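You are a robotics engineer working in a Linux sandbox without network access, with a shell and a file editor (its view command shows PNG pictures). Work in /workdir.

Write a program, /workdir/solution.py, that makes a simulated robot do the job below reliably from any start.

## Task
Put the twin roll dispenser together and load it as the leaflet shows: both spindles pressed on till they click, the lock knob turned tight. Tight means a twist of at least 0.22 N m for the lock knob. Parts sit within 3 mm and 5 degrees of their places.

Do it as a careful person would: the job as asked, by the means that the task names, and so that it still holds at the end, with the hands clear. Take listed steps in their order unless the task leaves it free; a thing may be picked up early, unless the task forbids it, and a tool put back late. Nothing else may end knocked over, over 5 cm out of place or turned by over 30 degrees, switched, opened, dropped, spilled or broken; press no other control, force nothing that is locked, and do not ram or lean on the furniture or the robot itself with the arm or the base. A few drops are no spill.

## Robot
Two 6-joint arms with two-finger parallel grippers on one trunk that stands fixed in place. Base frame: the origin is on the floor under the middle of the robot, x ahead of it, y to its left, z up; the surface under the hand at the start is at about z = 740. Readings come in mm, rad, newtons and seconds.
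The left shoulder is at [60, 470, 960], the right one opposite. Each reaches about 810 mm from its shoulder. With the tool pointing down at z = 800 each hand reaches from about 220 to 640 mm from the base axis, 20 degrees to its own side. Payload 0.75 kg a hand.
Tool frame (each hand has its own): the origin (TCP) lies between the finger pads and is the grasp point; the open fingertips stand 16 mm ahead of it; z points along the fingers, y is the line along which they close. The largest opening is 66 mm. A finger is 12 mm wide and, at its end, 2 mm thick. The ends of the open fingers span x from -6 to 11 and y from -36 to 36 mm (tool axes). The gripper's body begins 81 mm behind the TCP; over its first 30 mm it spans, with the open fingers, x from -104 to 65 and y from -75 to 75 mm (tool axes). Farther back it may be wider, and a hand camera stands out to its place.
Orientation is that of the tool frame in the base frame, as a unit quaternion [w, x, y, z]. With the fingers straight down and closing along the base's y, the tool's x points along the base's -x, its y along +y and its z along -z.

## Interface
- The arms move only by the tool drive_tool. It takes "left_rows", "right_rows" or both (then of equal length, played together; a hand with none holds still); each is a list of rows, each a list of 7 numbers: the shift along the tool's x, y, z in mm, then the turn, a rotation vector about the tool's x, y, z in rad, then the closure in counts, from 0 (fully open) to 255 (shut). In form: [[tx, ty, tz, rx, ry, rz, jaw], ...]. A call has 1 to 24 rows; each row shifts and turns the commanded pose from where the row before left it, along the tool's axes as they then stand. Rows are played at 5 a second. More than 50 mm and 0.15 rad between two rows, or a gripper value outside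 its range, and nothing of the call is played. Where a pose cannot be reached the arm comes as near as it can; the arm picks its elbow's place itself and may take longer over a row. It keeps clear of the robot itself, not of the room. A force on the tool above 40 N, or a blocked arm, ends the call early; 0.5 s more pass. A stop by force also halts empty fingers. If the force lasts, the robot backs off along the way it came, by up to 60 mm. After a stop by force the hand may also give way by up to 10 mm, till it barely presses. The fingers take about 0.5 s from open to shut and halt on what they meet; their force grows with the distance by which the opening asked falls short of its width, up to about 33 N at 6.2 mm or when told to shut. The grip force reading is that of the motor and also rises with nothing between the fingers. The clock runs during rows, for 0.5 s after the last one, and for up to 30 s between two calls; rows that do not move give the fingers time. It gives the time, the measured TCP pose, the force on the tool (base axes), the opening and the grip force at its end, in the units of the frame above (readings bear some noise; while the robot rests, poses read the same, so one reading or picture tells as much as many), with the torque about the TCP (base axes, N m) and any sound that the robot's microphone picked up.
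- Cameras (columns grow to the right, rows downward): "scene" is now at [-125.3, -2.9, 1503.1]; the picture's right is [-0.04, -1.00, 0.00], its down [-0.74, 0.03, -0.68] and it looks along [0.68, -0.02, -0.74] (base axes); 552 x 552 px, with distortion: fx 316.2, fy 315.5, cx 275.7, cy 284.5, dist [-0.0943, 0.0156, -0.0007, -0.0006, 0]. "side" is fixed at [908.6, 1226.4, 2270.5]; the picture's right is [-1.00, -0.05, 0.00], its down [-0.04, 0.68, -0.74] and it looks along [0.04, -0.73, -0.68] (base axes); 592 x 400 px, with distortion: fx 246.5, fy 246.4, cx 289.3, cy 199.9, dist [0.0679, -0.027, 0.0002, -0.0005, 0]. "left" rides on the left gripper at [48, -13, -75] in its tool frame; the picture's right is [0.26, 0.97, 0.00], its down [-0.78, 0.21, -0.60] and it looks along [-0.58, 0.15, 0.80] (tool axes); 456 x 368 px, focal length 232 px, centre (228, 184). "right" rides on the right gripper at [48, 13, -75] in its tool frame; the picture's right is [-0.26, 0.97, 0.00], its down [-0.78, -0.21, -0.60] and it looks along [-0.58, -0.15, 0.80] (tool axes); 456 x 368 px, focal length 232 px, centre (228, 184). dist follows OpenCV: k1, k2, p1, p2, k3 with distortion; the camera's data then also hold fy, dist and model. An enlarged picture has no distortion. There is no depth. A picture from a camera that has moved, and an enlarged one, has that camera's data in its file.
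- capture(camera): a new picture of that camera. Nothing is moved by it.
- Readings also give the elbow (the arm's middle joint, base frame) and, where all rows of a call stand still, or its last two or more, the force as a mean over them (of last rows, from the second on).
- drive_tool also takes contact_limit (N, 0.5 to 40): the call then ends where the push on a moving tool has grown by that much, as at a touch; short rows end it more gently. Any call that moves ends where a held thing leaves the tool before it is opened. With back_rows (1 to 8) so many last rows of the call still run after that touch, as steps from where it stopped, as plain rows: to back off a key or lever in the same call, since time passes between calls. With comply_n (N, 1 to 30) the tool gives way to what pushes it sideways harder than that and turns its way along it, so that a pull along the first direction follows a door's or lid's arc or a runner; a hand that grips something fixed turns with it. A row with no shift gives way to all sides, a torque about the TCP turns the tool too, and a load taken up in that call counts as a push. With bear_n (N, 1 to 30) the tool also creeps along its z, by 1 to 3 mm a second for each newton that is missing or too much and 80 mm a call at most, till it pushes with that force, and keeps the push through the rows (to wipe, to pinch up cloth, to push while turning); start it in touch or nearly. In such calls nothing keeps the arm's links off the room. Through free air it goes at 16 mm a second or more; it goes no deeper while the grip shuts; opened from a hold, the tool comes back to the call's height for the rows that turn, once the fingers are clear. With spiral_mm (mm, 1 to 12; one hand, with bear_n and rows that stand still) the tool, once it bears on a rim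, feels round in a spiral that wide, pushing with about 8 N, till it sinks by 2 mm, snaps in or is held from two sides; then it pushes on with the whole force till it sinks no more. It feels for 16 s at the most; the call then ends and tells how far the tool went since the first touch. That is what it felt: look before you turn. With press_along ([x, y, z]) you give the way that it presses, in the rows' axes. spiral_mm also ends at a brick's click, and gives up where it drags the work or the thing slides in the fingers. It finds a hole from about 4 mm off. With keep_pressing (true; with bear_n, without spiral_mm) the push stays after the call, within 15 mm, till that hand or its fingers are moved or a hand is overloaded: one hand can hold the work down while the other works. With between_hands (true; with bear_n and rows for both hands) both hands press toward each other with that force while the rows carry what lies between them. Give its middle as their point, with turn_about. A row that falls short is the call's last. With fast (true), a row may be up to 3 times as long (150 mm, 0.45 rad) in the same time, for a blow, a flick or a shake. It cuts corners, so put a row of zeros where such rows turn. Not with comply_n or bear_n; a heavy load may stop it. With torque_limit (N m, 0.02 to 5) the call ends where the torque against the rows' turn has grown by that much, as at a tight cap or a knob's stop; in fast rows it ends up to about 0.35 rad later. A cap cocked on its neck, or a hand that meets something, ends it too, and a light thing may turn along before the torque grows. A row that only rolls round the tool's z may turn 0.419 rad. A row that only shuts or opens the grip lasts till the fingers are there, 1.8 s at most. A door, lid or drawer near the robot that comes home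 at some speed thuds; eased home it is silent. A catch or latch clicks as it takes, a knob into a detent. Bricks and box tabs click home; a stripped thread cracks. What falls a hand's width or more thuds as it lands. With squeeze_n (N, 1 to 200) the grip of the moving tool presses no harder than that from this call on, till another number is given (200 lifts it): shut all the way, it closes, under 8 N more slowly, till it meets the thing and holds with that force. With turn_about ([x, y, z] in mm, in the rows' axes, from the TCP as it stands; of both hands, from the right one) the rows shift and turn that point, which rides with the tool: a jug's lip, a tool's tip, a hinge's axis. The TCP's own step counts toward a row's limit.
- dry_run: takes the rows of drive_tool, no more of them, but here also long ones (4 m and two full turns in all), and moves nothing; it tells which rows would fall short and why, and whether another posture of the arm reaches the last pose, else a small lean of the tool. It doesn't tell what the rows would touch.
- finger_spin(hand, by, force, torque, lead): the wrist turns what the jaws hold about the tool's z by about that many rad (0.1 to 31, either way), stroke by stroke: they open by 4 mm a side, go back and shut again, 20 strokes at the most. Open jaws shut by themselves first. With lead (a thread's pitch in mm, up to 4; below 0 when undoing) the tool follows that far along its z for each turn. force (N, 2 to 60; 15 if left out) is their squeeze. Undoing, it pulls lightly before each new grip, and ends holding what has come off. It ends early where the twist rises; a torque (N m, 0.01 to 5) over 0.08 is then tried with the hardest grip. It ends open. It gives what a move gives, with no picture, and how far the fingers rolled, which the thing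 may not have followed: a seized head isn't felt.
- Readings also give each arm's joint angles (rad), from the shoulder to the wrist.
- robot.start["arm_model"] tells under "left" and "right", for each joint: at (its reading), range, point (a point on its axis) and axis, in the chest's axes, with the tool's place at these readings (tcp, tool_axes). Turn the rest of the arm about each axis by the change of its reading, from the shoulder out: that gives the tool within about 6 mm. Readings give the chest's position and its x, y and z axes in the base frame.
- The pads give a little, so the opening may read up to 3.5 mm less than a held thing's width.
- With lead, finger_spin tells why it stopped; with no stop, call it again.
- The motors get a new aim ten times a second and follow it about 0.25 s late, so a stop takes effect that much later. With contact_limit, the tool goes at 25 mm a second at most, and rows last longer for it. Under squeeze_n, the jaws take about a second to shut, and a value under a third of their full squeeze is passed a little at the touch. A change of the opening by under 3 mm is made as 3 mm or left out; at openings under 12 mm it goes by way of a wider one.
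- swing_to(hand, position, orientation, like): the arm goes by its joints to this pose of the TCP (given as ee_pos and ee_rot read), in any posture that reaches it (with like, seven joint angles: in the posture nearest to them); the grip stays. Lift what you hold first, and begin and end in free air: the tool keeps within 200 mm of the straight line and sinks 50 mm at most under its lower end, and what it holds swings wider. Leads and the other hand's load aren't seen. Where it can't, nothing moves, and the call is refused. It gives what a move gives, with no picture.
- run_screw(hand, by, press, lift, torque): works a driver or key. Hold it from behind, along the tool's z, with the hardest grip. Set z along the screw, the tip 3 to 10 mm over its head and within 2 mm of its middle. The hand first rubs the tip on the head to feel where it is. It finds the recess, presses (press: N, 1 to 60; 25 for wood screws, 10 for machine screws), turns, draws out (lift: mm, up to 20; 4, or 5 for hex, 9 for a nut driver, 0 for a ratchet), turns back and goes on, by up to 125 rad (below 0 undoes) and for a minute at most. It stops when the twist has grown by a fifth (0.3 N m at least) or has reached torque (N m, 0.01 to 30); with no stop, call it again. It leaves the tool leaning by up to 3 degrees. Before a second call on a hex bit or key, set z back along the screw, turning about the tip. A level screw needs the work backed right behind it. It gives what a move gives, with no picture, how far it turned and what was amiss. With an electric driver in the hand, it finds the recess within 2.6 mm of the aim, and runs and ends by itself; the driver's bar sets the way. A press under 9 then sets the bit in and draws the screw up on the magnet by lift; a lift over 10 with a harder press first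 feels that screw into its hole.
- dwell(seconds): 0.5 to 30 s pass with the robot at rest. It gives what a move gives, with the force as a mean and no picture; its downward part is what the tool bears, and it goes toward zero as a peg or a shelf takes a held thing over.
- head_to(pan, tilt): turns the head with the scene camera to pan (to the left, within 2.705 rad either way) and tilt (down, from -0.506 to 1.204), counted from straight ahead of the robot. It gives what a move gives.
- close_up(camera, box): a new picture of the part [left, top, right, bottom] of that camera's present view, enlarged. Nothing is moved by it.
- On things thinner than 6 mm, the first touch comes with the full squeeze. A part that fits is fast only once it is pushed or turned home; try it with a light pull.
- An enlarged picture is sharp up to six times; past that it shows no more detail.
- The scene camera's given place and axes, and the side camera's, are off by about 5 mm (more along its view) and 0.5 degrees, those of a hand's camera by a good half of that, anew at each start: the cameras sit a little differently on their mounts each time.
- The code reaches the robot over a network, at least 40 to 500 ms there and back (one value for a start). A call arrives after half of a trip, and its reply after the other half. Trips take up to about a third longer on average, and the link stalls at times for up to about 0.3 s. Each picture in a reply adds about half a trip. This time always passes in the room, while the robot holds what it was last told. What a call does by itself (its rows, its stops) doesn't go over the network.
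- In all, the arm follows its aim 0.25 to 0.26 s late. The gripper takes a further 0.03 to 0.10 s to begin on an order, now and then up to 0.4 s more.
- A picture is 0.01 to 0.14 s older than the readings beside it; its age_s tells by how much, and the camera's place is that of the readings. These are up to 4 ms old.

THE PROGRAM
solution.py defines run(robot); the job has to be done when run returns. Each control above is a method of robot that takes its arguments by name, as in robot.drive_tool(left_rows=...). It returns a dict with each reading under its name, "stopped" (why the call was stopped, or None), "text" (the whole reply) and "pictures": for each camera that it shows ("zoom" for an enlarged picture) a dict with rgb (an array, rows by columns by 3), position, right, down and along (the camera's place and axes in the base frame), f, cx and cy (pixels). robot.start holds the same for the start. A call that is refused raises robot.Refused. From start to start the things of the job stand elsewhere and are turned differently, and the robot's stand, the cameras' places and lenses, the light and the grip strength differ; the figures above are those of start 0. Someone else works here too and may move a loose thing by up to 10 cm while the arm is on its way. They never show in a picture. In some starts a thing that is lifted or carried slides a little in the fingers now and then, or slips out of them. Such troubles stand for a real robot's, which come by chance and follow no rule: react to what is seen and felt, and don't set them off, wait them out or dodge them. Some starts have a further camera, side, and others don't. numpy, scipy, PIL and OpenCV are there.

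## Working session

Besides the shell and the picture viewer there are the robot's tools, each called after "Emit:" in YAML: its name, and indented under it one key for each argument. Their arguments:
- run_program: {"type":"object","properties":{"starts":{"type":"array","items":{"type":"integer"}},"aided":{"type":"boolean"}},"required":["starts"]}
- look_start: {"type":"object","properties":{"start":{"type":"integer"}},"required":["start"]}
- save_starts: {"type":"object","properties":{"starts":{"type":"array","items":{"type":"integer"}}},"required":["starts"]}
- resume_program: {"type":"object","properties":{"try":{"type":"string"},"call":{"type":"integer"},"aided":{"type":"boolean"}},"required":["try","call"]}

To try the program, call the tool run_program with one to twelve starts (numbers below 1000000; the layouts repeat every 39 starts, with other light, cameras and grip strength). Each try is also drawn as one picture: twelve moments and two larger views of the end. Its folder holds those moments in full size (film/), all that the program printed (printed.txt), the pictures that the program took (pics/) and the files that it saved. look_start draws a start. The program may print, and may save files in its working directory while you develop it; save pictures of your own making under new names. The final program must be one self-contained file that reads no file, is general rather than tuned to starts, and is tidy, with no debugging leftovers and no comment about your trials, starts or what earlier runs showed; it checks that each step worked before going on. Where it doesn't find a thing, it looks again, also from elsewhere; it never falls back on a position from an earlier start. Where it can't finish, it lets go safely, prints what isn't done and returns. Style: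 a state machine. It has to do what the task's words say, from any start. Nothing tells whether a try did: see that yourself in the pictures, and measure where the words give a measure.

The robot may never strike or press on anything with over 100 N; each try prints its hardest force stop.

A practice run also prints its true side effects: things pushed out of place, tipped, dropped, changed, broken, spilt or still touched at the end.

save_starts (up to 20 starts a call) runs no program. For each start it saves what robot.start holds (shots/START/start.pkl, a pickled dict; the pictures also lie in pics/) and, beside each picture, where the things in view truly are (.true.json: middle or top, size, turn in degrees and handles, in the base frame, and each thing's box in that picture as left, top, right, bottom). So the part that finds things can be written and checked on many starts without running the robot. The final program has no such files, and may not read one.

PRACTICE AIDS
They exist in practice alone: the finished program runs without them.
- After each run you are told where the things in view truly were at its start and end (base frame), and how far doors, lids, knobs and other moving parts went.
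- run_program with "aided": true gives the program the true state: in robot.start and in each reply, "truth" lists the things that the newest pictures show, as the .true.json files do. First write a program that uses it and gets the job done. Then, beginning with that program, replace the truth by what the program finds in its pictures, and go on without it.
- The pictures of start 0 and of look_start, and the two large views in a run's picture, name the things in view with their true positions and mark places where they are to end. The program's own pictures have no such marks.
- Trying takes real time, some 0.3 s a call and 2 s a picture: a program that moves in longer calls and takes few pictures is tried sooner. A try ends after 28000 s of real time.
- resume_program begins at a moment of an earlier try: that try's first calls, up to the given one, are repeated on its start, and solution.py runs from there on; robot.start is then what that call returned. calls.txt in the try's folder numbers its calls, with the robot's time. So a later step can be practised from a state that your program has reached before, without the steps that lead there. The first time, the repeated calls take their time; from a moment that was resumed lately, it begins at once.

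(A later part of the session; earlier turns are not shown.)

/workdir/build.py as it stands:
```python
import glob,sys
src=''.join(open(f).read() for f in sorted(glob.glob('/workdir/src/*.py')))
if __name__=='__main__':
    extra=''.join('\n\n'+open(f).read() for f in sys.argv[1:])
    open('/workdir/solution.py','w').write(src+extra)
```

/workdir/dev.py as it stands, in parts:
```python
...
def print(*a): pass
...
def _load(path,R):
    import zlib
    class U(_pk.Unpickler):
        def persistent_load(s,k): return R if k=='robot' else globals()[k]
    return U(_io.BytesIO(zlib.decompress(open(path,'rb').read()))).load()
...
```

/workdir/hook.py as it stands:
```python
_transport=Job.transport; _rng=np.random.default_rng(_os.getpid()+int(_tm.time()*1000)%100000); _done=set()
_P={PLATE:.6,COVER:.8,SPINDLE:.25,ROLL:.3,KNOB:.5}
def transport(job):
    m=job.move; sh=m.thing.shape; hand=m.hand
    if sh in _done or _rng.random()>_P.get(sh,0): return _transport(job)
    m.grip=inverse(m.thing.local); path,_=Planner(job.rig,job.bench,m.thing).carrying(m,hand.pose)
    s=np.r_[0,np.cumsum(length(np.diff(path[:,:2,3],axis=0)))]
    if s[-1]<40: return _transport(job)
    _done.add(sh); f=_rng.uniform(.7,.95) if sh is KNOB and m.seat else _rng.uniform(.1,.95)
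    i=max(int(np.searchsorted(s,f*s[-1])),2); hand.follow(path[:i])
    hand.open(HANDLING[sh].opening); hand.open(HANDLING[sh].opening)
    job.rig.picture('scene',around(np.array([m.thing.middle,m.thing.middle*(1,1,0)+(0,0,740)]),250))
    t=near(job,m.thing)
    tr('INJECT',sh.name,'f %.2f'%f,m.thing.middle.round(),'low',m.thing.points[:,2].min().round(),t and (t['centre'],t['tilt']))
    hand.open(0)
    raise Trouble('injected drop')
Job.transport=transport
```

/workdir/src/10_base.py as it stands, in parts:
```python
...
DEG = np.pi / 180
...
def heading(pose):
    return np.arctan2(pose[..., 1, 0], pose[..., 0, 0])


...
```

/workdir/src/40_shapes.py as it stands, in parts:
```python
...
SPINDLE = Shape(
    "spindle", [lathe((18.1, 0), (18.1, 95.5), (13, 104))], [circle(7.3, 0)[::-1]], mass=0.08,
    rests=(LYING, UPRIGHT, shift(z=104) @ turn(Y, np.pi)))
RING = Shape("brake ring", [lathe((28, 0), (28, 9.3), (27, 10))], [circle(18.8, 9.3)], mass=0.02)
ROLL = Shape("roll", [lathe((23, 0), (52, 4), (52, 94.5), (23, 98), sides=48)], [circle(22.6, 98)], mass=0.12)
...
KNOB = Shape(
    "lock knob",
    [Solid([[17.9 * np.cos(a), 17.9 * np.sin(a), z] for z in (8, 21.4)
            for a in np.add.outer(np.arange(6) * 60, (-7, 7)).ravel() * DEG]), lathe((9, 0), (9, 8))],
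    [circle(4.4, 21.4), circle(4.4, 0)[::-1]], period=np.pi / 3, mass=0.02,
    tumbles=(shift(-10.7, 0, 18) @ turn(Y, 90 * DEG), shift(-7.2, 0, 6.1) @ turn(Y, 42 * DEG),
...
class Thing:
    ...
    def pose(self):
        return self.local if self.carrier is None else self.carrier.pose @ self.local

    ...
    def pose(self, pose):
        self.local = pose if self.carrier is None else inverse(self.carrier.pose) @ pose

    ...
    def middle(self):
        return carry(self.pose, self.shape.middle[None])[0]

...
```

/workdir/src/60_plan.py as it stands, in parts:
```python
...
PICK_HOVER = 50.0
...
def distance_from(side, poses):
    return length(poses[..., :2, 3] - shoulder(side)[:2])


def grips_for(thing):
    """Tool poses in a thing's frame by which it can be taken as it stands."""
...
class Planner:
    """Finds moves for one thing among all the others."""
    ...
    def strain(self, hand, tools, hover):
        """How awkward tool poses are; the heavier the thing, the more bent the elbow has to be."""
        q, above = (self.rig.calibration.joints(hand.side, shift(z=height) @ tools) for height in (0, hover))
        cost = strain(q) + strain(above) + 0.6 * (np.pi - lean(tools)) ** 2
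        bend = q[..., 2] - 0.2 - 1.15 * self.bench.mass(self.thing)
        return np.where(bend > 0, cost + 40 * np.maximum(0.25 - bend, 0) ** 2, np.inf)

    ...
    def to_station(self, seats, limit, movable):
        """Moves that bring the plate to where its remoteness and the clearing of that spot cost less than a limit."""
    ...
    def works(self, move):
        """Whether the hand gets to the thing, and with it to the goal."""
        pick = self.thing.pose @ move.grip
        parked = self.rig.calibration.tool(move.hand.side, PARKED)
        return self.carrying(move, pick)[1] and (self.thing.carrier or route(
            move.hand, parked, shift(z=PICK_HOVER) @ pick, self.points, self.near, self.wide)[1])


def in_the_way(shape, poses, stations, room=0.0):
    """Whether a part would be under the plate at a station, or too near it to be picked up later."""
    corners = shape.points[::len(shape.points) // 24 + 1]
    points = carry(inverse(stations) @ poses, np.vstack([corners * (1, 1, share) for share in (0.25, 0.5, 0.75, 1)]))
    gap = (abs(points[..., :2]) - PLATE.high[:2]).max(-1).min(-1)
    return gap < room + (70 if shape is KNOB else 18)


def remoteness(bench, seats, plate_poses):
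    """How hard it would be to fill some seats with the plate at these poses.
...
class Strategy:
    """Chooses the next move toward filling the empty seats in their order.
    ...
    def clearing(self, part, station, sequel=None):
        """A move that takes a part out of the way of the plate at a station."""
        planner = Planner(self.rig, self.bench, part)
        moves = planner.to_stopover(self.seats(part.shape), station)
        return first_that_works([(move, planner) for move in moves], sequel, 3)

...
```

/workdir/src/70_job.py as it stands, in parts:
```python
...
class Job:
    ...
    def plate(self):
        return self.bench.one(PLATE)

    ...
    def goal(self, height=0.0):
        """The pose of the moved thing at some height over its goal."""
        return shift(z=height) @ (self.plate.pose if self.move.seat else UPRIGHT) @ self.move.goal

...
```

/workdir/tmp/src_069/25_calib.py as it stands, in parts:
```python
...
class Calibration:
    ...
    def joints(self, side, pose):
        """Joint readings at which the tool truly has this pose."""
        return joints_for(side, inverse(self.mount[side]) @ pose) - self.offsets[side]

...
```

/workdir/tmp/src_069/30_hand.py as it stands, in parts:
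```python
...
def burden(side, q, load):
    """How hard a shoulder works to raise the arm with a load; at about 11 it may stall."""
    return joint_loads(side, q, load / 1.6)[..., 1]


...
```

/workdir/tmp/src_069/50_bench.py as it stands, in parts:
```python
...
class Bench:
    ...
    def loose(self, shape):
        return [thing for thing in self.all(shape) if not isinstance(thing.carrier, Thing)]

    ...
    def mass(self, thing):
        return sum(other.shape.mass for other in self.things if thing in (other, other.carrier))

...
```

```bash
cd /workdir && cp hook.py tmp/hook_inject.py && : > hook.py && cat src/50_bench*; cat src/40_shapes*
```

```text
# -------------------------------------------------------------------- bench

IN_BLOCK = [(inverse(SHUTTER.rests[0]), BLOCK.solids[0])]
IN_SLOT = np.array([6, 0.7, 0, 0.02, 0.003, 0.01])
PARTS = (COVER, ROLL, ROLL, SHUTTER, PLATE, SPINDLE, SPINDLE, RING, RING, KNOB)
CELL = 3.0


def disc(radius):
    return cv2.getStructuringElement(cv2.MORPH_ELLIPSE, (2 * int(radius) + 1,) * 2)


class Relief:
    """Heights over the bench, widened by a margin."""

    SHAPE = tuple(int(size / CELL) for size in BenchMap.SHAPE)

    def __init__(self, ground, bodies, margin):
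        heights = ground
        for pose, solid in bodies:
            points = carry(pose, solid.points)
            layer = np.zeros_like(heights)
            hull = cv2.convexHull(np.int32(16 * self.cells(points)[:, ::-1]))
            heights = np.maximum(heights, cv2.fillConvexPoly(layer, hull, float(points[:, 2].max()), shift=4))
        self.heights, self.margin = cv2.dilate(heights, disc(margin / CELL)), margin

    @staticmethod
    def cells(points):
        return (points[..., :2] - BenchMap.ORIGIN) / CELL

    @classmethod
    def places(cls):
        return np.moveaxis(np.indices(cls.SHAPE), 0, -1) * CELL + BenchMap.ORIGIN

    @classmethod
    def lookup(cls, grid, points):
        cells = np.clip(np.rint(cls.cells(points)).astype(int), 0, np.subtract(cls.SHAPE, 1))
        return grid[cells[..., 0], cells[..., 1]]

    def depth(self, poses, points):
        """For each pose, how deep the deepest of the points that it carries lies under the relief."""
        depths = [np.zeros(0)]
        for first in range(0, len(poses), 200):
            carried = carry(poses[first:first + 200], points)
            depths.append((self.lookup(self.heights, carried) - carried[..., 2]).max(-1))
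        return np.concatenate(depths)


# The heights of the robot's own deck, and the same with the gap that the robot keeps to it.
PLATFORM = np.float32(840 * (Relief.places()[..., 0] < 176))
KEEP_OUT = Relief(np.float32(850 * (Relief.places()[..., 0] < 190)), [], 0)


class Bench:
    """What stands where: the parts, the block, and the heights of all else."""

    def __init__(self):
        self.things, self.dropped = [], set()
        self.ground = np.full(Relief.SHAPE, TABLE, np.float32)
        self.top = np.zeros(Relief.SHAPE, bool)
        self.bare = np.zeros(Relief.SHAPE, bool)

    def all(self, shape):
        return [thing for thing in self.things if thing.shape is shape]

    def one(self, shape):
        return next(iter(self.all(shape)), None)

    def loose(self, shape):
        return [thing for thing in self.all(shape) if not isinstance(thing.carrier, Thing)]

    def astray(self, thing):
        """Whether a thing lies loose on the plate."""
        plate = self.one(PLATE)
        return bool(plate) and thing.shape not in (PLATE, BLOCK) and not thing.carrier and overlap(thing, plate)

    def others(self, thing):
        """Everything but a thing and what rides on it."""
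        return [other for other in self.things if thing not in (other, other.carrier)]

    def with_riders(self, thing):
        return bodies_of(other for other in self.things if thing in (other, other.carrier))

    def mass(self, thing):
        return sum(other.shape.mass for other in self.things if thing in (other, other.carrier))

    def drop(self, thing):
        """Take a thing to have fallen off its carrier onto the bench below; over the plate it has to be found anew."""
        self.dropped.add(thing.shape)
        thing.put_on(None)
        rest = thing.shape.rests[0]
        thing.pose = shift(*thing.pose[:2, 3], TABLE) @ turn(Z, heading(thing.pose @ inverse(rest))) @ rest
        if self.astray(thing):
            self.things.remove(thing)

    def relief(self, margin, *without):
        standing = [thing for thing in self.things if not isinstance(thing.carrier, Hand)
                    and thing not in without and thing.carrier not in without]
        return Relief(np.maximum(self.ground, PLATFORM), bodies_of(standing), margin)

    def missing(self):
        shapes = list(PARTS)
        for thing in self.things:
            if thing.shape in shapes:
                shapes.remove(thing.shape)
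        return shapes

    def outline_top(self, view):
        """Find the bench's near and side edges in the map, around the large patches that have just the wood's tone."""
        x, y = np.moveaxis(Relief.places(), -1, 0)
        rgb = sample(view, cv2.blur(view.rgb, (5, 5)), np.dstack([x, y, np.full(x.shape, TABLE)]))
        wood = (abs(tones(rgb) - np.median(tones(rgb)[looks_wooden(rgb)], 0)) < (0.07, 0.105, 0.7)).all(2) & (x < 700)
        _, patches = cv2.connectedComponents(cv2.morphologyEx(np.uint8(wood), cv2.MORPH_OPEN, disc(1)))
        wood = (patches > 0) & (np.bincount(patches.ravel())[patches] * CELL ** 2 > 70000)
        along, across = x[wood.sum(1) * CELL > 500], y[:, wood.sum(0) * CELL > 90]
        if not along.size:
            raise Trouble("the bench does not show")
        self.top = (x > along.min() + 3) & (y > across.min() + 10) & (y < across.max() - 10)

    def region(self, view):
        """Pixels of a view in which parts may show."""
        rays = view.rays(np.moveaxis(np.indices(view.size[::-1]), 0, -1)[..., ::-1])
        spots = hit_level(view.eye, rays, TABLE + 15)
        return Relief.lookup(self.top, spots + (15, 0, 0)) & (rays[..., 2] < -0.3) & (spots[..., 0] < 830)

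    def map_the_rest(self, view):
        """Note where the bench is bare, and how high anything unknown may be.

        What is hidden counts as bare if no part is missing and nothing unknown stands near it.
        """
        wood = sum(view.colours[key] for key in ("wood", "shade", BLOCK)) > 0.4
        known = cv2.dilate(silhouette(view, view.robot + bodies_of(self.things)), disc(6)) > 0
        strange = cv2.morphologyEx(np.uint8(~wood & ~known & view.rgb.any(2)), cv2.MORPH_OPEN, disc(7))
        maybe = cv2.morphologyEx(np.uint8(strange | known), cv2.MORPH_CLOSE, disc(12))
        places = np.dstack([Relief.places(), np.full(Relief.SHAPE, TABLE)])
        standing = (sample(view, strange, places) > 0) & self.top
        hidden = sample(view, np.uint8(known), places) > 0
        if not self.missing():
            hidden &= cv2.dilate(np.uint8(standing), disc(100 / CELL)) > 0
        self.bare = ~standing & self.top & (self.bare | ~hidden)
        for thing in self.things:
            if not isinstance(thing.carrier, Hand):
                self.bare |= Relief(np.zeros_like(self.ground), thing.bodies, 9).heights > 0
        ground = np.full(Relief.SHAPE, TABLE, np.float32)
        for height in range(20, 320, 20):
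            ground[standing] = TABLE + height
            standing &= sample(view, maybe, places + [0, 0, height]) > 0
        self.ground = np.where(hidden & ~self.bare, np.maximum(self.ground, ground), ground)

    def hiding(self, thing):
        return bodies_of(other for other in self.things if other is not thing)

    def mark(self, thing):
        """What shows best where a thing stands: the cover once it is on the plate, else the thing itself."""
        return next((cover for cover in self.all(COVER) if cover.carrier is thing), thing)

    def track(self, thing, views, enough=SURE):
        """Refit a standing thing if that is sure enough; gives how sure it is to be there, or None if it is hidden."""
        before = thing.pose
        if thing.shape is SHUTTER:
            if not self.astray(thing):
                block = self.one(BLOCK)
                fit(block, views, self.hiding(block), ON_BENCH / 4, reaches=(5, 3, 2))
                middle = block.pose @ SHUTTER.rests[0]
                thing.pose = middle @ shift((inverse(middle) @ before)[0, 3])
            score = judge(thing, views, self.hiding(thing), IN_SLOT, frame=thing.pose)
        elif self.astray(thing) and thing.shape is not KNOB:
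            score = judge(thing, views, self.hiding(thing), ASTRAY / 2)
        else:
            mark = self.mark(thing)
            seen = Thing(mark.shape, mark.pose)
            score = judge(seen, views, self.hiding(mark))
            if score and mark.shape is PLATE:
                # The plate's near edge allows a second, poorer fit a little beyond the true one.
                nearer = Thing(PLATE, shift(-2.5) @ seen.pose)
                if (other := judge(nearer, views, self.hiding(mark), reaches=(2, 1.5)) or 0) > score + 0.02:
                    score, seen = other, nearer
            thing.pose = seen.pose @ inverse(mark.pose) @ before
        if score is None or score < enough:
            thing.pose = before
        return score

    def reorient(self, thing, views):
        """Turn a thing by half if the views suit that better; gives by how much they favour the way it then has."""
        ways = [Thing(thing.shape, thing.pose), half_turn(thing)]
        scores = [judge(way, views, self.hiding(thing)) or 0 for way in ways]
        if scores[1] > max(scores[0], SURE) + 0.02:
            thing.pose = half_turn(thing).pose
        return abs(scores[0] - scores[1]) * (max(scores) > SURE)

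    def find_rest(self, thing, views):
        """Set a thing that has fallen to the way of resting that the views suit best."""
        shape, ways = thing.shape, [Thing(thing.shape, thing.pose)]
        ground = shift(*thing.middle[:2], thing.points[:, 2].min())
        for rest in shape.rests + shape.tumbles:
            yaws = np.arange(0, 2 * np.pi if lies(rest) else shape.period, 0.53)
            ways += [Thing(shape, pose) for pose in ground @ turn(Z, yaws) @ rest]
        scores = [judge(way, views, self.hiding(thing)) or 0 for way in ways]
        if max(scores) > max(scores[0] + 0.03, SURE):
            thing.pose = ways[np.argmax(scores)].pose

    def find_over(self, part, views, highest):
        """A part as it shows on the plate, where it is taken to be or caught up to some height above; else None."""
        fits, flat = [], part.shape is SHUTTER
        for height, tilt in itertools.product(np.arange(0, highest, 9), (0, -10, 10) if flat else (0,)):
            seen = Thing(part.shape, shift(z=height) @ part.pose @ turn(Y, tilt * DEG))
            score = judge(seen, views, self.hiding(part), ON_PEG * (1, 1, 1, 1 + 3 * flat, 1, 1), frame=seen.pose)
            fits.append(((score or 0) - 0.1 * bool(height or tilt), seen))
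        score, seen = max(fits, key=lambda entry: entry[0])
        return seen if score > 0.35 else None

    def update(self, view):
        """Bring all that is known up to date with a map of the bench."""
        for thing in [thing for thing in self.things if not thing.carrier and thing.shape is not BLOCK]:
            score = self.track(thing, [view])
            if score is None:
                continue
            if thing.shape is PLATE:
                self.find_plate_again(view, score)
            elif score < SURE or thing.shape in (COVER, SPINDLE) and self.better_fit(thing, view, score):
                self.things.remove(thing)
            elif thing.shape is SPINDLE and thing.mishaps:
                self.reorient(thing, [view])
        self.search(view)
        self.map_the_rest(view)

    def better_fit(self, thing, view, score):
        """A long thing that was shifted lengthwise still half fits its old place; gives a much better fit, or None."""
        mark = self.mark(thing)
        riders = bodies_of(other for other in self.things if other.carrier is mark)
        return score < PLAIN and find(view, mark.shape, mark.shape.rests, self.others(thing), self.region(view),
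                                      [(inverse(mark.pose) @ pose, solid) for pose, solid in riders],
                                      least=max(score + 0.12, SURE))

    def find_plate_again(self, view, score):
        """If the plate was shifted, find it with all that is on it."""
        plate = self.one(PLATE)
        mark, found = self.mark(plate), self.better_fit(plate, view, score)
        if found:
            if self.mass(plate) > PLATE.mass and abs(wrap(heading(found.pose) - heading(mark.pose))) > np.pi / 2:
                found = half_turn(found)
            plate.pose = shift(z=mark.pose[2, 3] - TABLE) @ found.pose @ inverse(mark.pose) @ plate.pose
            self.track(plate, [view])
        elif score < FAINT:
            raise Trouble("the back plate does not show")

    def search(self, view):
        """Look in a view for the parts that are missing."""
        region = self.region(view)
        for shape in self.missing():
            tray = self.one(PLATE) and self.mark(self.one(PLATE)) if shape in self.dropped - {SHUTTER} else None
            thing = (find(view, shape, shape.rests, self.things, region, IN_BLOCK if shape is SHUTTER else (), tray)
                     or tray and find(view, shape, shape.tumbles, self.things, region, (), tray))
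            if thing and shape is SHUTTER:
                self.things = self.others(self.one(BLOCK)) if self.one(BLOCK) else self.things
                self.things.append(Thing(BLOCK, thing.pose @ IN_BLOCK[0][0]))
                thing.companions = []
            if thing:
                self.things.append(thing)


# ------------------------------------------------------------------- shapes

class Solid:
    """A convex body, given by its corners."""

    def __init__(self, points):
        hull = ConvexHull(points)
        self.points = hull.points[hull.vertices]
        self.faces = np.unique(hull.equations.round(3), axis=0)
        self.middle = self.points.mean(0)
        self.radius = length(self.points - self.middle).max()

    def entry(self, eye, rays):
        """How far each unit ray from the eye goes before it enters; inf if it misses or starts inside."""
        entry = np.full(len(rays), np.inf)
        near = length(np.cross(rays, self.middle - eye)) < self.radius
        if near.any() and (self.faces @ np.r_[eye, 1]).max() > 0:
            rate = rays[near] @ self.faces[:, :3].T + 1e-9
            crossing = -(self.faces @ np.r_[eye, 1]) / rate
            enter = np.where(rate < 0, crossing, 0).max(1)
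            entry[near] = np.where(enter < np.where(rate > 0, crossing, np.inf).min(1), enter, np.inf)
        return entry


def circle(radius, z, x=0.0, y=0.0, sides=36):
    angle = np.arange(sides) * 2 * np.pi / sides
    return np.c_[x + radius * np.cos(angle), y + radius * np.sin(angle), np.full(sides, z)]


def box(xs, ys, zs):
    return Solid(list(itertools.product(xs, ys, zs)))


def lathe(*profile, x=0.0, sides=36):
    """A round body through the (radius, z) points of a profile."""
    return Solid(np.vstack([circle(radius, z, x, sides=sides) for radius, z in profile]))


def rounded(half_x, half_y, *profile, xs=(-1, 1), ys=(-1, 1)):
    """A body over some corners of a rectangle, rounded off by the (radius, z) points of a profile."""
    return Solid(np.vstack([circle(radius, z, i * half_x, j * half_y, 16)
                            for i in xs for j in ys for radius, z in profile]))


def rectangle(xs, ys, z):
    return np.array([[xs[i], ys[j], z] for i, j in ((0, 0), (1, 0), (1, 1), (0, 1))], float)


def along_loop(loop, spacing):
    """Points spaced along a closed polygon, and its direction at each."""
    sides = np.roll(loop, -1, 0) - loop
    ends = np.cumsum(length(sides))
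    count = int(ends[-1] / spacing) + 4
    places = (np.arange(count) + 0.5) * ends[-1] / count
    side = np.searchsorted(ends, places)
    direction = unit(sides)[side]
    return loop[side] + sides[side] - direction * (ends[side] - places)[:, None], direction


UPRIGHT = np.eye(4)


@dataclass(eq=False)
class Shape:
    """A kind of thing, with its origin in the middle of its underside.

    holes are the mouths of dark openings, counterclockwise as seen from outside;
    period is the turn about z after which it looks the same (0 if it is round);
    rests are the ways in which it stands or lies on the bench, and tumbles those that only a fall leads to.
    """
    name: str
    solids: list
    holes: list = field(default_factory=list)
    period: float = 0.0
    mass: float = 0.03
    rests: tuple = (UPRIGHT,)
    tumbles: tuple = ()

    def __post_init__(self):
        self.points = np.vstack([solid.points for solid in self.solids])
        self.low, self.high = self.points.min(0), self.points.max(0)
        self.middle = (self.low + self.high) / 2


PEG_X, FLOOR, ROOF, POST_TOP = 64.0, 4.0, 119.0, 143.0
SLOT = np.array([46.0, -61.5, FLOOR])
LYING = shift(-52, 0, 18) @ turn(Y, np.pi / 2)
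PLATE_RIM = ((5.2, 0), (7, 3), (7, 13.7))
COVER_WALL = ((7, 0), (7, 113), (5, 115))

PLATE = Shape(
    "back plate",
    [box((-118, 118), (-66, 66), (1, FLOOR)), box((7, 85), (-67, -56), (FLOOR, 17.6)),
     *(rounded(121, 69, *PLATE_RIM, **{axis: (side,)}) for axis in ("xs", "ys") for side in (-1, 1)),
     lathe((6, FLOOR), (6, 114), sides=16), lathe((3.8, 114), (3.8, POST_TOP), sides=16),
     *(lathe((6, FLOOR), (6, 20), x=x, sides=16) for x in (-PEG_X, PEG_X))],
    [rectangle((10, 82), (-63.8, -59.0), 17.6)], period=2 * np.pi, mass=0.27)
SPINDLE = Shape(
    "spindle", [lathe((18.1, 0), (18.1, 95.5), (13, 104))], [circle(7.3, 0)[::-1]], mass=0.08,
    rests=(LYING, UPRIGHT, shift(z=104) @ turn(Y, np.pi)))
RING = Shape("brake ring", [lathe((28, 0), (28, 9.3), (27, 10))], [circle(18.8, 9.3)], mass=0.02)
ROLL = Shape("roll", [lathe((23, 0), (52, 4), (52, 94.5), (23, 98), sides=48)], [circle(22.6, 98)], mass=0.12)
SHUTTER = Shape("shutter", [box((-35.5, 35.5), (-2, 2), (0, 90))], period=np.pi, rests=(shift(z=8),))
BLOCK = Shape("slotted block", [box((-45, 45), (-25, 25), (0, 28))], period=np.pi)
COVER = Shape(
    "cover",
    [rounded(117, 65, (7, 97), *COVER_WALL[1:]), rounded(117, 65, *COVER_WALL, ys=(1,)),
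     *(rounded(117, 65, *COVER_WALL, xs=(side,)) for side in (-1, 1)),
     *(box((side * 82, side * 117), (-72, -69), (0, 97)) for side in (-1, 1)), lathe((21, 115), (21, 131))],
    [circle(4.5, 131)], period=2 * np.pi, mass=0.25)
KNOB = Shape(
    "lock knob",
    [Solid([[17.9 * np.cos(a), 17.9 * np.sin(a), z] for z in (8, 21.4)
            for a in np.add.outer(np.arange(6) * 60, (-7, 7)).ravel() * DEG]), lathe((9, 0), (9, 8))],
    [circle(4.4, 21.4), circle(4.4, 0)[::-1]], period=np.pi / 3, mass=0.02,
    tumbles=(shift(-10.7, 0, 18) @ turn(Y, 90 * DEG), shift(-7.2, 0, 6.1) @ turn(Y, 42 * DEG),
             shift(z=21.4) @ turn(Y, np.pi)))

# A finger as it stands when shut, by its x range and thickness at some z; then the gripper's body.
FINGER = Solid([[x, y, z] for z, xs, thickness in ((16, (-2, 10), 2), (-29, (-10, 23), 21), (-81, (-22, 34), 21))
                for x in xs for y in (0, thickness)])
GRIPPER = (box((-25, 35), (-75, 75), (-110, -81)), box((-35, 35), (-32, 32), (-235, -105)),
           box((-112, -62), (-24, 24), (-150, -95)), box((-62, -35), (-24, 24), (-150, -115)),
           box((42, 68), (-26, 26), (-96, -68)))
ARM_LINK = box((-35, 35), (-35, 35), (-30, 330))
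DECK = box((60, 183), (-520, 520), (830, 840))


def gripper_bodies(width):
    """Poses in the tool frame and solids of a gripper that is open by this width."""
    fingers = [(np.diag([1, side, 1, 1]) @ shift(y=width / 2), FINGER) for side in (-1, 1)]
    return fingers + [(UPRIGHT, solid) for solid in GRIPPER]


def skin(bodies, spacing):
    """Points spread over the outsides of some bodies."""
    points = []
    for pose, solid in bodies:
        low, high = solid.points.min(0), solid.points.max(0)
        counts = np.ceil((high - low) / spacing).astype(int) + 1
        grid = np.stack(np.meshgrid(*map(np.linspace, low, high, counts)), -1).reshape(-1, 3)
        depth = (grid @ solid.faces[:, :3].T + solid.faces[:, 3]).max(1)
        points.append(carry(pose, np.vstack([solid.points, grid[(depth < 0.5) & (depth > -0.7 * spacing)]])))
    return np.vstack(points)


class Thing:
    """A shape at a pose. With a carrier (a hand or the plate) it rides along with that.

    companions are bodies, in the thing's own frame, that always go with it and hide parts of it.
    """

    def __init__(self, shape, pose, companions=()):
        self.shape, self.local, self.carrier, self.companions = shape, pose, None, list(companions)
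        self.mishaps, self.oriented = 0, shape is not COVER

    @property
    def pose(self):
        return self.local if self.carrier is None else self.carrier.pose @ self.local

    @pose.setter
    def pose(self, pose):
        self.local = pose if self.carrier is None else inverse(self.carrier.pose) @ pose

    def put_on(self, carrier):
        pose, self.carrier = self.pose, carrier
        self.pose = pose

    @property
    def middle(self):
        return carry(self.pose, self.shape.middle[None])[0]

    @property
    def points(self):
        return carry(self.pose, self.shape.points)

    @property
    def bodies(self):
        pose = self.pose
        return [(pose, solid) for solid in self.shape.solids]


def bodies_of(things):
    return [body for thing in things for body in thing.bodies]
```

```bash
cd /workdir && cat snap.py dev.py; python3 brief.py 071 274 | cut -c1-200 | tail -60
```

```text
import build,sys,os
_cwd=os.getcwd(); os.chdir('/workdir/tmp')
exec(build.src+open('/workdir/dev.py').read()); os.chdir(_cwd); print=sys_print
def snap(run,n,start='*'):
    import glob
    class R: pass
    return _load(glob.glob('/workdir/runs/%03d_start%s/snap_%s_*.pkl'%(run,start,n))[0],R())[0]

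import glob,pickle
SH={s.name:s for s in (PLATE,SPINDLE,RING,ROLL,SHUTTER,BLOCK,COVER,KNOB)}
def looks(run,start='*'): return sorted(glob.glob('/workdir/runs/%03d_start%s/look_*.pkl'%(run,start)))
def look(f):
    d=pickle.load(open(f,'rb')); v=View(d['camera'],dict(rgb=cv2.imdecode(d['png'],1),f=d['f'],cx=d['centre'][0]+.5,cy=d['centre'][1]+.5),d['pose'])
    d['view']=sort_colours(v,True,d["tones"]); d['T']=[Thing(SH[t[0]],t[1]) for t in d['things']]; d['n']=int(f[-7:-4])
    d['moved']=next((T for T,t in zip(d['T'],d['things']) if t[3]),None)
    d['arms']=[(P@p,s) for q,w,P in d['hands'].values() for p,s in gripper_bodies(w)]+[(l,ARM_LINK) for k,(q,w,P) in d['hands'].items() for l in link_poses(k,q)[1:3]]
    v.robot=d['arms']; d['hide']=lambda t:bodies_of(o for o in d['T'] if o is not t)
    return d
__all__=[k for k in globals() if not k.startswith('__')]
# ---- dev only
import pickle as _pk, time as _tm, os as _os, sys as _sys, traceback as _tb, io as _io
np.set_printoptions(precision=2,suppress=True,linewidth=200)
_T=[]; sys_print=print
def print(*a): pass
def tr(*a):
    s=' '.join(('%.2f'%x if isinstance(x,(float,np.floating)) else str(x)) for x in a); _T.append(s); open('trace.txt','a').write(s+'\n')
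class Logged:
    def __init__(s,robot):
        s.r=robot; s.start=robot.start; s.Refused=robot.Refused; s.n=0; s.t=robot.start.get('time',0); s.last=robot.start; s.truth=None
    def __getattr__(s,k):
        f=getattr(s.r,k)
        def g(**a):
            r=f(**a); s.n+=1; s.t=r.get('time',s.t); s.truth=r.get('truth',s.truth)
            if 'time' in r:
                s.last=r; h=a.get('hand') or ('left' if 'left_rows' in a else 'right')
                ex=[l for l in r['text'].split('\n') if not l.startswith(('time','left','right','chest','head','stops so far')) or 'turned' in l or 'rolled' in l]
                open('calls.log','a').write('%d %.1f %s %s %s p%s F%s w%s g%s %s %s\n'%(s.n,s.t,k,h,{x:y for x,y in a.items() if x not in('left_rows','right_rows','position','orientation','like','hand')},r[h+'_ee_pos'],r[h+'_ft_force'],r[h+'_grip_width'],r[h+'_finger_force'],r['stopped'] or '',ex or ''))
                if ex or r['stopped']: tr('   !',s.n,r['stopped'] or '',' | '.join(ex)[:300])
            return r
        return g
def _consts():
    d={k:v for k,v in globals().items() if isinstance(v,(type,Shape,Solid)) and getattr(v,'__module__',__name__)==__name__}
    return d
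def _save(job,R,state):
    ids={id(v):k for k,v in _consts().items()}; ids[id(R)]='robot'
    class P(_pk.Pickler):
        def persistent_id(s,o): return ids.get(id(o))
    import zlib
    b=_io.BytesIO(); P(b).dump((job,R.n,state)); open('snap_%d_%s.pkl'%(R.n,state),'wb').write(zlib.compress(b.getvalue(),1))
def _load(path,R):
    import zlib
    class U(_pk.Unpickler):
        def persistent_load(s,k): return R if k=='robot' else globals()[k]
    return U(_io.BytesIO(zlib.decompress(open(path,'rb').read()))).load()
exec(open('/workdir/viz.py').read())
_state=['']
_look=Job.look
def _l(s,*a,**k):
    v=_look(s,*a,**k); R=s.rig.robot
    for x in v:
        cv2.imwrite('v_%d_%s.jpg'%(R.n,x.camera),overlay(x,s.bench.things,[],2)[...,::-1],[1,88])
        _pk.dump(dict(camera=x.camera,png=cv2.imencode('.png',x.rgb)[1],pose=x.pose,f=x.f,centre=x.centre,tones=dict(s.wood_tones),truth=R.truth,state=_state[0],
            hands={k:(h.q,h.width,h.pose) for k,h in s.rig.hands.items()},things=[(t.shape.name,t.pose,getattr(t.carrier,'side',t.carrier is not None),t is (s.move and s.move.thing)) for t in s.bench.things]),open('look_%03d.pkl'%R.n,'wb'))
    return v
Job.look=_l
_judge=judge; _quiet=[0]
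def judge(thing,views,hiding,*a,**k):
    b=thing.pose; m=thing.middle; r=_judge(thing,views,hiding,*a,**k)
    if 'reaches' not in k and (views[0].size[0]<1000 or length(thing.middle-m)>2 or (r or 0)<.6):
        tr('   fit',thing.shape.name,[v.camera[0] for v in views],r if r is None else round(r,2),thing.middle-m,as_step(thing.pose@inverse(b))[3:]/DEG)
    return r
_bm=Bench.map_the_rest
def _m(s,view):
    _bm(s,view); hiding=[]
    H=s.relief(3).heights-TABLE
    cv2.imwrite('map.jpg',np.vstack([cv2.resize(overlay(view,s.things,hiding,1),None,fx=.6,fy=.6,interpolation=cv2.INTER_AREA)[::-1,::-1,::-1],cv2.resize(np.uint8(np.dstack([s.top*100,s.bare*100,np.clip(H*.8+(H>0)*50,0,255)])),(1020,480),interpolation=cv2.INTER_NEAREST)[::-1,::-1]]))
Bench.map_the_rest=_m
def st(job,tag):
    m=job.move; h=m.hand; r=inverse(job.goal())@m.thing.pose; L=job.rig.robot.last
    tr('   ',tag,'rel',r[:3,3].round(1),(as_step(r)[3:]/DEG).round(1),'F',L.get(h.side+'_mean force',L[h.side+'_ft_force']),'w',h.width,*(['Tz',h.twist] if m.thing.shape is KNOB else []))
def near(job,thing):
    T=[t for t in job.rig.robot.truth or [] if KIND.get(t['name']) is thing.shape]
    return min(T,key=lambda t:length(np.array(t['centre'])-thing.middle)) if T else None
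def tru(job,tag,save=True):
    m=job.move; V=job.look('scene',around(np.vstack([m.thing.points,job.plate.points]),8)); t=near(job,m.thing); p=near(job,job.plate)
    if save: cv2.imwrite('e_%s.jpg'%tag,overlay(V[0],job.bench.things,[],2)[...,::-1])
    if t and p: tr('    true',tag,(np.array(t['centre'])-p['centre'])-(carry(job.goal(),m.thing.shape.middle[None])[0]-job.plate.middle),'tilt',t['tilt'],'yaw',t['yaw'],'plate',p['centre'],p['yaw'],p['tilt'])
_go=Hand.go; _job=[None]
def _g(s,pose,*a,**k):
    r=_go(s,pose,*a,**k); J=_job[0]
    if (len(a)>1 or k.get('push') is not None) and J and J.move and J.move.thing.carrier is s: st(J,'%d p%d to %.0f'%(s.rig.robot.n,a[1] if len(a)>1 else k['push'],(inverse(J.goal())@pose@J.move.thing.local)[2,3]))
    return r
Hand.go=_g
_roll=Hand.roll
def _r(s,a,*b,**k):
    r=_roll(s,a,*b,**k)
    if abs(a)<.1: tr('      twist',s.twist,s.forces[2])
    return r
Hand.roll=_r
def run(robot):
    R=Logged(robot); t0=_tm.time()
    if R.t>0:
        w=open('/workdir/resume.txt').read().split(); job,R.n,name=_load(w[0],R); job.__dict__={'strokes':0,'snug':False,**job.__dict__}; state=getattr(job,w[1] if len(w)>1 else name)
    else: job=Job(R); state=job.calibrate
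    _job[0]=job
    if _os.path.exists('/workdir/hook.py'): exec(open('/workdir/hook.py').read(),globals())
    if globals().get("EXP"): EXP(job); state=None
    try:
        while state:
            _save(job,R,state.__name__); m=job.move; name=_state[0]=state.__name__
            if globals().get('STOP') and STOP(job,name): break
            tr('%d %.0fs %s'%(R.n,R.t,name),*([m.thing.shape.name,m.hand.side,'seat' if m.seat else 'spot %s'%m.goal[:2,3],'cost %.1f pitch %d->%d rise %d'%(m.cost,180-lean(m.thing.pose@m.grip)/DEG,180-lean(job.goal()@m.grip)/DEG,m.rise)] if name=='approach' else []))
            try: state=state()
            except Trouble as e: tr('TROUBLE',e); state=job.after(e)
            if name=='calibrate': tr('    sightings',[sum(x[0]==k for x in job.rig.calibration.sightings) for k in SIDES])
            if name in('grip','align','slot_in','confirm_slot','press','thread','screw','regrip','tighten') and job.move: st(job,name) if name!='grip' else tr('    w',job.move.hand.width)
    except Exception: tr(_tb.format_exc()[-900:])
    tr('end %d calls %.0fs sim %.0fs real'%(R.n,R.t,_tm.time()-t0),'seated',sum(bool(s.part) for s in job.seats))
    sys_print('\n'.join([l for l in _T[:-1] if l.startswith(('TROUBLE','Trace'))][-4:]+_T[-1:]))
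== 071_start274

58  spindle L 3.0 21->74:..
93  spindle L [344.97 589. ] 5.1 5->5: ! 104 stopped in row 15 (left hand): the held thing left  <<TROUBLE the left hand was stopped: stopped in row 15 (left hand): the >>
112  spindle L 2.3 37->54:....
158  ring L 0.6 30->30 rise 1:....
227  ring L 3.6 40->40:.. <<TROUBLE there is no way to fit the roll>> <<TROUBLE there is no way to fit the roll>> <<TROUBLE there is no way to fit the roll>> <<TROUBLE there is no way to fit the roll>
```

```bash
cd /workdir && grep -vE "^    |^   fit" runs/071_start274/trace.txt | head -80 | cut -c1-200; ls runs/071_start274 | head -100 | tr '\n' ' '
```

```text
0 0s calibrate
54 72s survey
58 72s check
58 72s choose
58 72s approach spindle left seat cost 3.0 pitch 21->74 rise 0
63 117s grip
68 126s transport
72 145s align
79 152s enter
81 155s press
   ! 83  heard: snap
84 160s release
86 163s survey
93 173s check
93 173s choose
93 173s approach spindle left spot [344.97 589.  ] cost 5.1 pitch 5->5 rise 0
97 214s grip
102 223s transport
   ! 104 stopped in row 15 (left hand): the held thing left the tool; the commanded pose is now the measured one stopped in row 15 (left hand): the held thing left the tool; the commanded pose is now 
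TROUBLE the left hand was stopped: stopped in row 15 (left hand): the held thing left the tool; the commanded pose is now the measured one
104 232s recover
106 235s survey
112 241s check
112 241s choose
112 241s approach spindle left seat cost 2.3 pitch 37->54 rise 0
116 268s grip
122 278s transport
125 293s align
140 311s enter
144 318s press
   ! 147  heard: snap
148 324s release
150 327s survey
158 342s check
158 342s choose
158 342s approach brake ring left seat cost 0.6 pitch 30->30 rise 1
162 372s grip
167 381s transport
169 390s align
185 408s enter
189 414s lower
216 462s release
218 465s survey
226 479s check
227 479s choose
227 479s approach brake ring left seat cost 3.6 pitch 40->40 rise 0
232 513s grip
238 523s transport
241 536s align
248 541s enter
250 546s lower
270 580s release
272 583s survey
281 604s check
282 604s choose
TROUBLE there is no way to fit the roll
282 604s recover
282 604s survey
286 604s check
286 604s choose
TROUBLE there is no way to fit the roll
286 604s recover
286 604s survey
290 604s check
290 604s choose
TROUBLE there is no way to fit the roll
290 604s recover
290 604s survey
294 604s check
294 604s choose
TROUBLE there is no way to fit the roll
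294 604s recover
294 604s survey
298 604s check
298 604s choose
TROUBLE there is no way to fit the roll
298 604s recover
298 604s survey
302 604s check
302 604s choose
calls.log calls.txt film film.png look_062.pkl look_063.pkl look_073.pkl look_074.pkl look_077.pkl look_078.pkl look_096.pkl look_097.pkl look_115.pkl look_116.pkl look_126.pkl look_127.pkl look_134.pkl look_135.pkl look_161.pkl look_162.pkl look_170.pkl look_171.pkl look_178.pkl look_179.pkl look_182.pkl look_183.pkl look_227.pkl look_231.pkl look_232.pkl look_242.pkl look_243.pkl look_247.pkl look_248.pkl look_282.pkl map.jpg pics printed.txt snap_0_calibrate.pkl snap_102_transport.pkl snap_104_recover.pkl snap_106_survey.pkl snap_112_approach.pkl snap_112_check.pkl snap_112_choose.pkl snap_116_grip.pkl snap_122_transport.pkl snap_125_align.pkl snap_140_enter.pkl snap_144_press.pkl snap_148_release.pkl snap_150_survey.pkl snap_158_approach.pkl snap_158_check.pkl snap_158_choose.pkl snap_162_grip.pkl snap_167_transport.pkl snap_169_align.pkl snap_185_enter.pkl snap_189_lower.pkl snap_216_release.pkl snap_218_survey.pkl snap_226_check.pkl snap_227_approach.pkl snap_227_choose.pkl snap_232_grip.pkl snap_238_transport.pkl snap_241_align.pkl snap_248_enter.pkl snap_250_lower.pkl snap_270_release.pkl snap_272_survey.pkl snap_281_check.pkl snap_282_choose.pkl snap_282_recover.pkl snap_282_survey.pkl snap_286_check.pkl snap_286_choose.pkl snap_286_recover.pkl snap_286_survey.pkl snap_290_check.pkl snap_290_choose.pkl snap_290_recover.pkl snap_290_survey.pkl snap_294_check.pkl snap_294_choose.pkl snap_294_recover.pkl snap_294_survey.pkl snap_298_check.pkl snap_298_choose.pkl snap_298_recover.pkl snap_298_survey.pkl snap_302_check.pkl snap_302_choose.pkl snap_302_recover.pkl snap_302_survey.pkl snap_306_check.pkl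 snap_306_choose.pkl snap_306_recover.pkl snap_306_survey.pkl snap_310_check.pkl 
```

View /workdir/runs/071_start274/map.jpg

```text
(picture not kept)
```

```bash
cd /workdir && cat > an78.py <<'E'
from snap import *
import time
for n in (58,282):
    J=_load('/workdir/runs/071_start274/snap_%d_choose.pkl'%n,type('R',(),{})())[0]
    b=J.bench
    for t in b.things: print(t.shape.name,t.middle.round(),round(heading(t.pose)/DEG),t.carrier is not None,t.mishaps)
    S=Strategy(J.rig,b,J.empty)
    print('remote',remoteness(b,J.empty,S.plate.pose))
    P=Planner(J.rig,b,S.plate)
    print('picking',{h.side:(np.isfinite(c).sum(),c.min()) for h,c in P.picking.items()}, b.mass(S.plate))
    g=grips_for(S.plate); tools=S.plate.pose@g
    for h in J.rig.hands.values():
        q=J.rig.calibration.joints(h.side,tools)
        bu=burden(h.side,q,b.mass(S.plate)); st_=P.strain(h,tools,PICK_HOVER)
        ok=np.isfinite(st_)
        print(h.side,distance_from(h.side,S.plate.pose),ok.sum(),bu[ok].min() if ok.any() else None, st_.min())
    movable = [part for shape in (SPINDLE, RING, ROLL, KNOB) for part in b.loose(shape)]
    mv=P.to_station(J.empty,np.inf,movable); print(len(mv))
    for m in sorted(mv,key=lambda m:m.cost)[:24:2]:
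        bl=[p for p in movable if in_the_way(p.shape,p.pose,m.goal)]
        print(m.hand.side,round(m.cost,1),m.goal[:2,3].round(),round(heading(m.goal)/DEG),P.works(m),[p.shape.name for p in bl],[bool(S.clearing(p,m.goal)) for p in bl])
E
time python3 an78.py
```

```text
cover [ 503. -303.  806.] -85 False 0
roll [513. 350. 789.] 0 False 0
roll [339.  58. 789.] 0 False 0
slotted block [ 346. -180.  754.] 83 False 0
shutter [ 346. -180.  793.] 83 False 0
back plate [523.  20. 812.] 81 False 0
spindle [328. 214. 758.] -90 False 0
spindle [466. 211. 758.] 24 False 0
brake ring [306. 329. 745.] 0 False 0
brake ring [506. 520. 745.] 0 False 0
lock knob [352. -83. 751.] 10 False 0
remote 76.3506190051933
picking {'left': (np.int64(21), np.float64(0.3509707155254091)), 'right': (np.int64(12), np.float64(0.30246560006166123))} 0.27
left 645.7318998772738 21 9.44025268788686 0.3509707155254091
right 674.4542934702883 12 9.940832895568787 0.30246560006166123
47
left 13.7 [345.  60.] -89 True ['spindle', 'spindle', 'roll', 'lock knob'] [True, True, True, False]
left 14.1 [345.  75.] -89 True ['spindle', 'spindle', 'roll', 'lock knob'] [True, True, True, False]
left 14.2 [345.  75.] -89 True ['spindle', 'spindle', 'roll', 'lock knob'] [True, True, True, False]
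left 14.4 [360.  75.] -79 True ['spindle', 'spindle', 'roll', 'lock knob'] [True, True, True, False]
left 14.8 [375.  75.] -69 True ['spindle', 'spindle', 'roll', 'lock knob'] [True, True, True, False]
left 15.1 [375.  75.] -69 True ['spindle', 'spindle', 'roll', 'lock knob'] [True, True, True, False]
left 15.2 [345.  90.] -89 True ['spindle', 'spindle', 'roll', 'lock knob'] [True, True, True, False]
left 15.2 [360.  90.] -79 True ['spindle', 'spindle', 'roll', 'lock knob'] [True, True, True, False]
left 15.3 [360.  75.] -89 True ['spindle', 'spindle', 'roll', 'lock knob'] [True, True, True, False]
left 15.4 [375.  75.] -79 True ['spindle', 'spindle', 'roll', 'lock knob'] [True, True, True, False]
left 15.9 [375.  75.] -79 True ['spindle', 'spindle', 'roll', 'lock knob'] [True, True, True, False]
left 17.1 [360.  60.] -89 False ['spindle', 'spindle', 'roll', 'lock knob'] [True, True, True, False]
cover [ 503. -303.  806.] -85 False 0
roll [513. 350. 789.] 0 False 0
roll [339.  58. 789.] 0 False 0
slotted block [ 347. -180.  754.] 83 False 0
shutter [ 347. -180.  793.] 83 False 0
back plate [520.  21. 812.] 81 False 0
spindle [510. -42. 796.] 6 True 1
spindle [530.  84. 796.] -99 True 0
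brake ring [510. -42. 749.] -69 True 0
brake ring [530.  84. 749.] 81 True 0
lock knob [352. -83. 751.] 10 False 0
remote 70.13388112277086
picking {'left': (np.int64(19), np.float64(0.3607941103621168)), 'right': (np.int64(10), np.float64(2.114687976178069))} 0.47000000000000003
left 643.0838331958928 19 10.170295968056406 0.3607941103621168
right 672.9371277556302 10 10.726381529993398 0.304187365180427
47
left 11.6 [360.  75.] -79 True ['roll', 'lock knob'] [True, False]
left 11.9 [360.  90.] -79 True ['roll', 'lock knob'] [True, False]
left 12.6 [360.  75.] -79 True ['roll', 'lock knob'] [True, False]
left 12.7 [345.  75.] -89 True ['roll', 'lock knob'] [True, False]
left 13.0 [375.  60.] -69 True ['roll', 'lock knob'] [True, False]
left 13.3 [375.  75.] -69 True ['roll', 'lock knob'] [True, False]
left 13.5 [360.  90.] -79 True ['roll', 'lock knob'] [True, False]
left 13.8 [375.  60.] -69 True ['roll', 'lock knob'] [True, False]
left 13.9 [345.  60.] -89 True ['roll', 'lock knob'] [True, False]
left 14.2 [360.  45.] -79 True ['roll', 'lock knob'] [True, False]
left 14.6 [345.  60.] -89 True ['roll', 'lock knob'] [True, False]
left 15.8 [375.  75.] -79 True ['roll', 'lock knob'] [True, False]
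real	1m4.801s
user	1m1.451s
sys	0m3.066s
```

```bash
cd /workdir && for d in runs/0[5-7]*_start*; do s=${d##*start}; if [ $((s % 39)) = 1 ]; then echo $d; python3 brief.py $(basename $d | cut -c1-3) $s | cut -c1-170 | head -20; fi; done 2>&1 | tail -70
```

```text
runs/054_start1
== 054_start1

58  spindle L 2.9 28->64:..
94  spindle L [379. 569.97] 5.1 5->5:
121  spindle L 2.0 35->54:.........
174  ring L 0.6 20->20 rise 9:..
214  roll L [630. 570.] 0.0 0->0:
239  knob L [480. 645.] 4.4 20->20:
267  plate L [345. 60.] 4.7 30->30: <<TROUBLE the back plate does not show in the hand>> <<TROUBLE there is no way for the left hand>> <<TROUBLE there is no way for the l
runs/055_start1
== 055_start1

58  spindle L 3.0 21->74:..
93  spindle L [359.97 544. ] 5.1 5->5:
119  spindle L 2.0 35->54:..
156  ring L 0.6 20->20 rise 9:..
201  roll L [615. 615.] 0.0 0->0:
229  knob L [450. 585.] 4.4 20->20:
260  plate L [345. 60.] 5.9 40->40:
291  ring L 0.4 10->10 rise 9:..
338  roll L 1.0 0->0 rise 26:...
380  roll L 1.0 0->0 rise 26:..
417  shutter R 1.0 0->0:........
458  cover R 0.5 29->29:......
550  knob L 0.0 0->0: thread s s s s s s s ! 640 stopped in row 7 (left hand): the torque grew by th tighten <<end 666 calls 1481s sim 1342s real seated 9>>
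runs/064_start196
== 064_start196

58  spindle L 3.0 21->75:..
97  spindle L [353. 570.] 5.1 5->5:
121  spindle L 2.0 35->54:....
162  ring L 0.5 20->20 rise 7:..
210  roll L [630. 570.] 0.0 0->0:
235  knob L [450. 645.] 4.4 20->20:
260  plate L [360. 75.] 7.4 40->40:
287  ring L 0.4 0->0 rise 6:..
331  roll L 1.0 0->0 rise 26:..
366  roll L 1.0 0->0 rise 26:..
406  shutter R 1.1 10->9:.......... orient
459  cover R 1.0 30->30:...
508  knob L 0.0 0->0: thread s s s s s s s ! 615 stopped in row 10 (left hand): the torque grew by t tighten <<end 641 calls 1256s sim 1408s real seated 9>>
runs/067_start235
== 067_start235

58  spindle L 3.0 21->74:...
96  spindle L [329.97 604. ] 5.1 5->5:
119  spindle L 2.0 35->54:..
155  ring L 0.5 20->20 rise 7:..
202  roll L [630. 570.] 0.0 0->0:
229  knob L [480. 495.] 4.4 20->20:
255  plate L [360. 75.] 7.4 40->40:
283  ring L 0.3 0->0 rise 6:..
322  roll L 1.0 0->0 rise 26:..
360  roll L 1.0 0->0 rise 26:..
399  shutter R 1.1 10->9:........ orient
449  cover R 0.8 30->30:..
501  knob L 0.0 0->0: thread s s s s s s s ! 593 stopped in row 7 (left hand): the torque grew by th tighten <<end 616 calls 1270s sim 1520s real seated 9>>
runs/068_start1
== 068_start1
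 ! 75  heard: thud ! 83  heard: thud ! 108  heard: thud ! 124  heard: thud ! 140  heard: thud, thud <<end 143 calls 311s sim 185s real seated 0>>
runs/071_start274
== 071_start274

58  spindle L 3.0 21->74:..
93  spindle L [344.97 589. ] 5.1 5->5: ! 104 stopped in row 15 (left hand): the held thing left  <<TROUBLE the left hand was stopped: stopped in row 15 (left hand): the >
112  spindle L 2.3 37->54:....
158  ring L 0.6 30->30 rise 1:....
227  ring L 3.6 40->40:.. <<TROUBLE there is no way to fit the roll>> <<TROUBLE there is no way to fit the roll>> <<TROUBLE there is no way to fit the roll>> <<TROUBLE th
```

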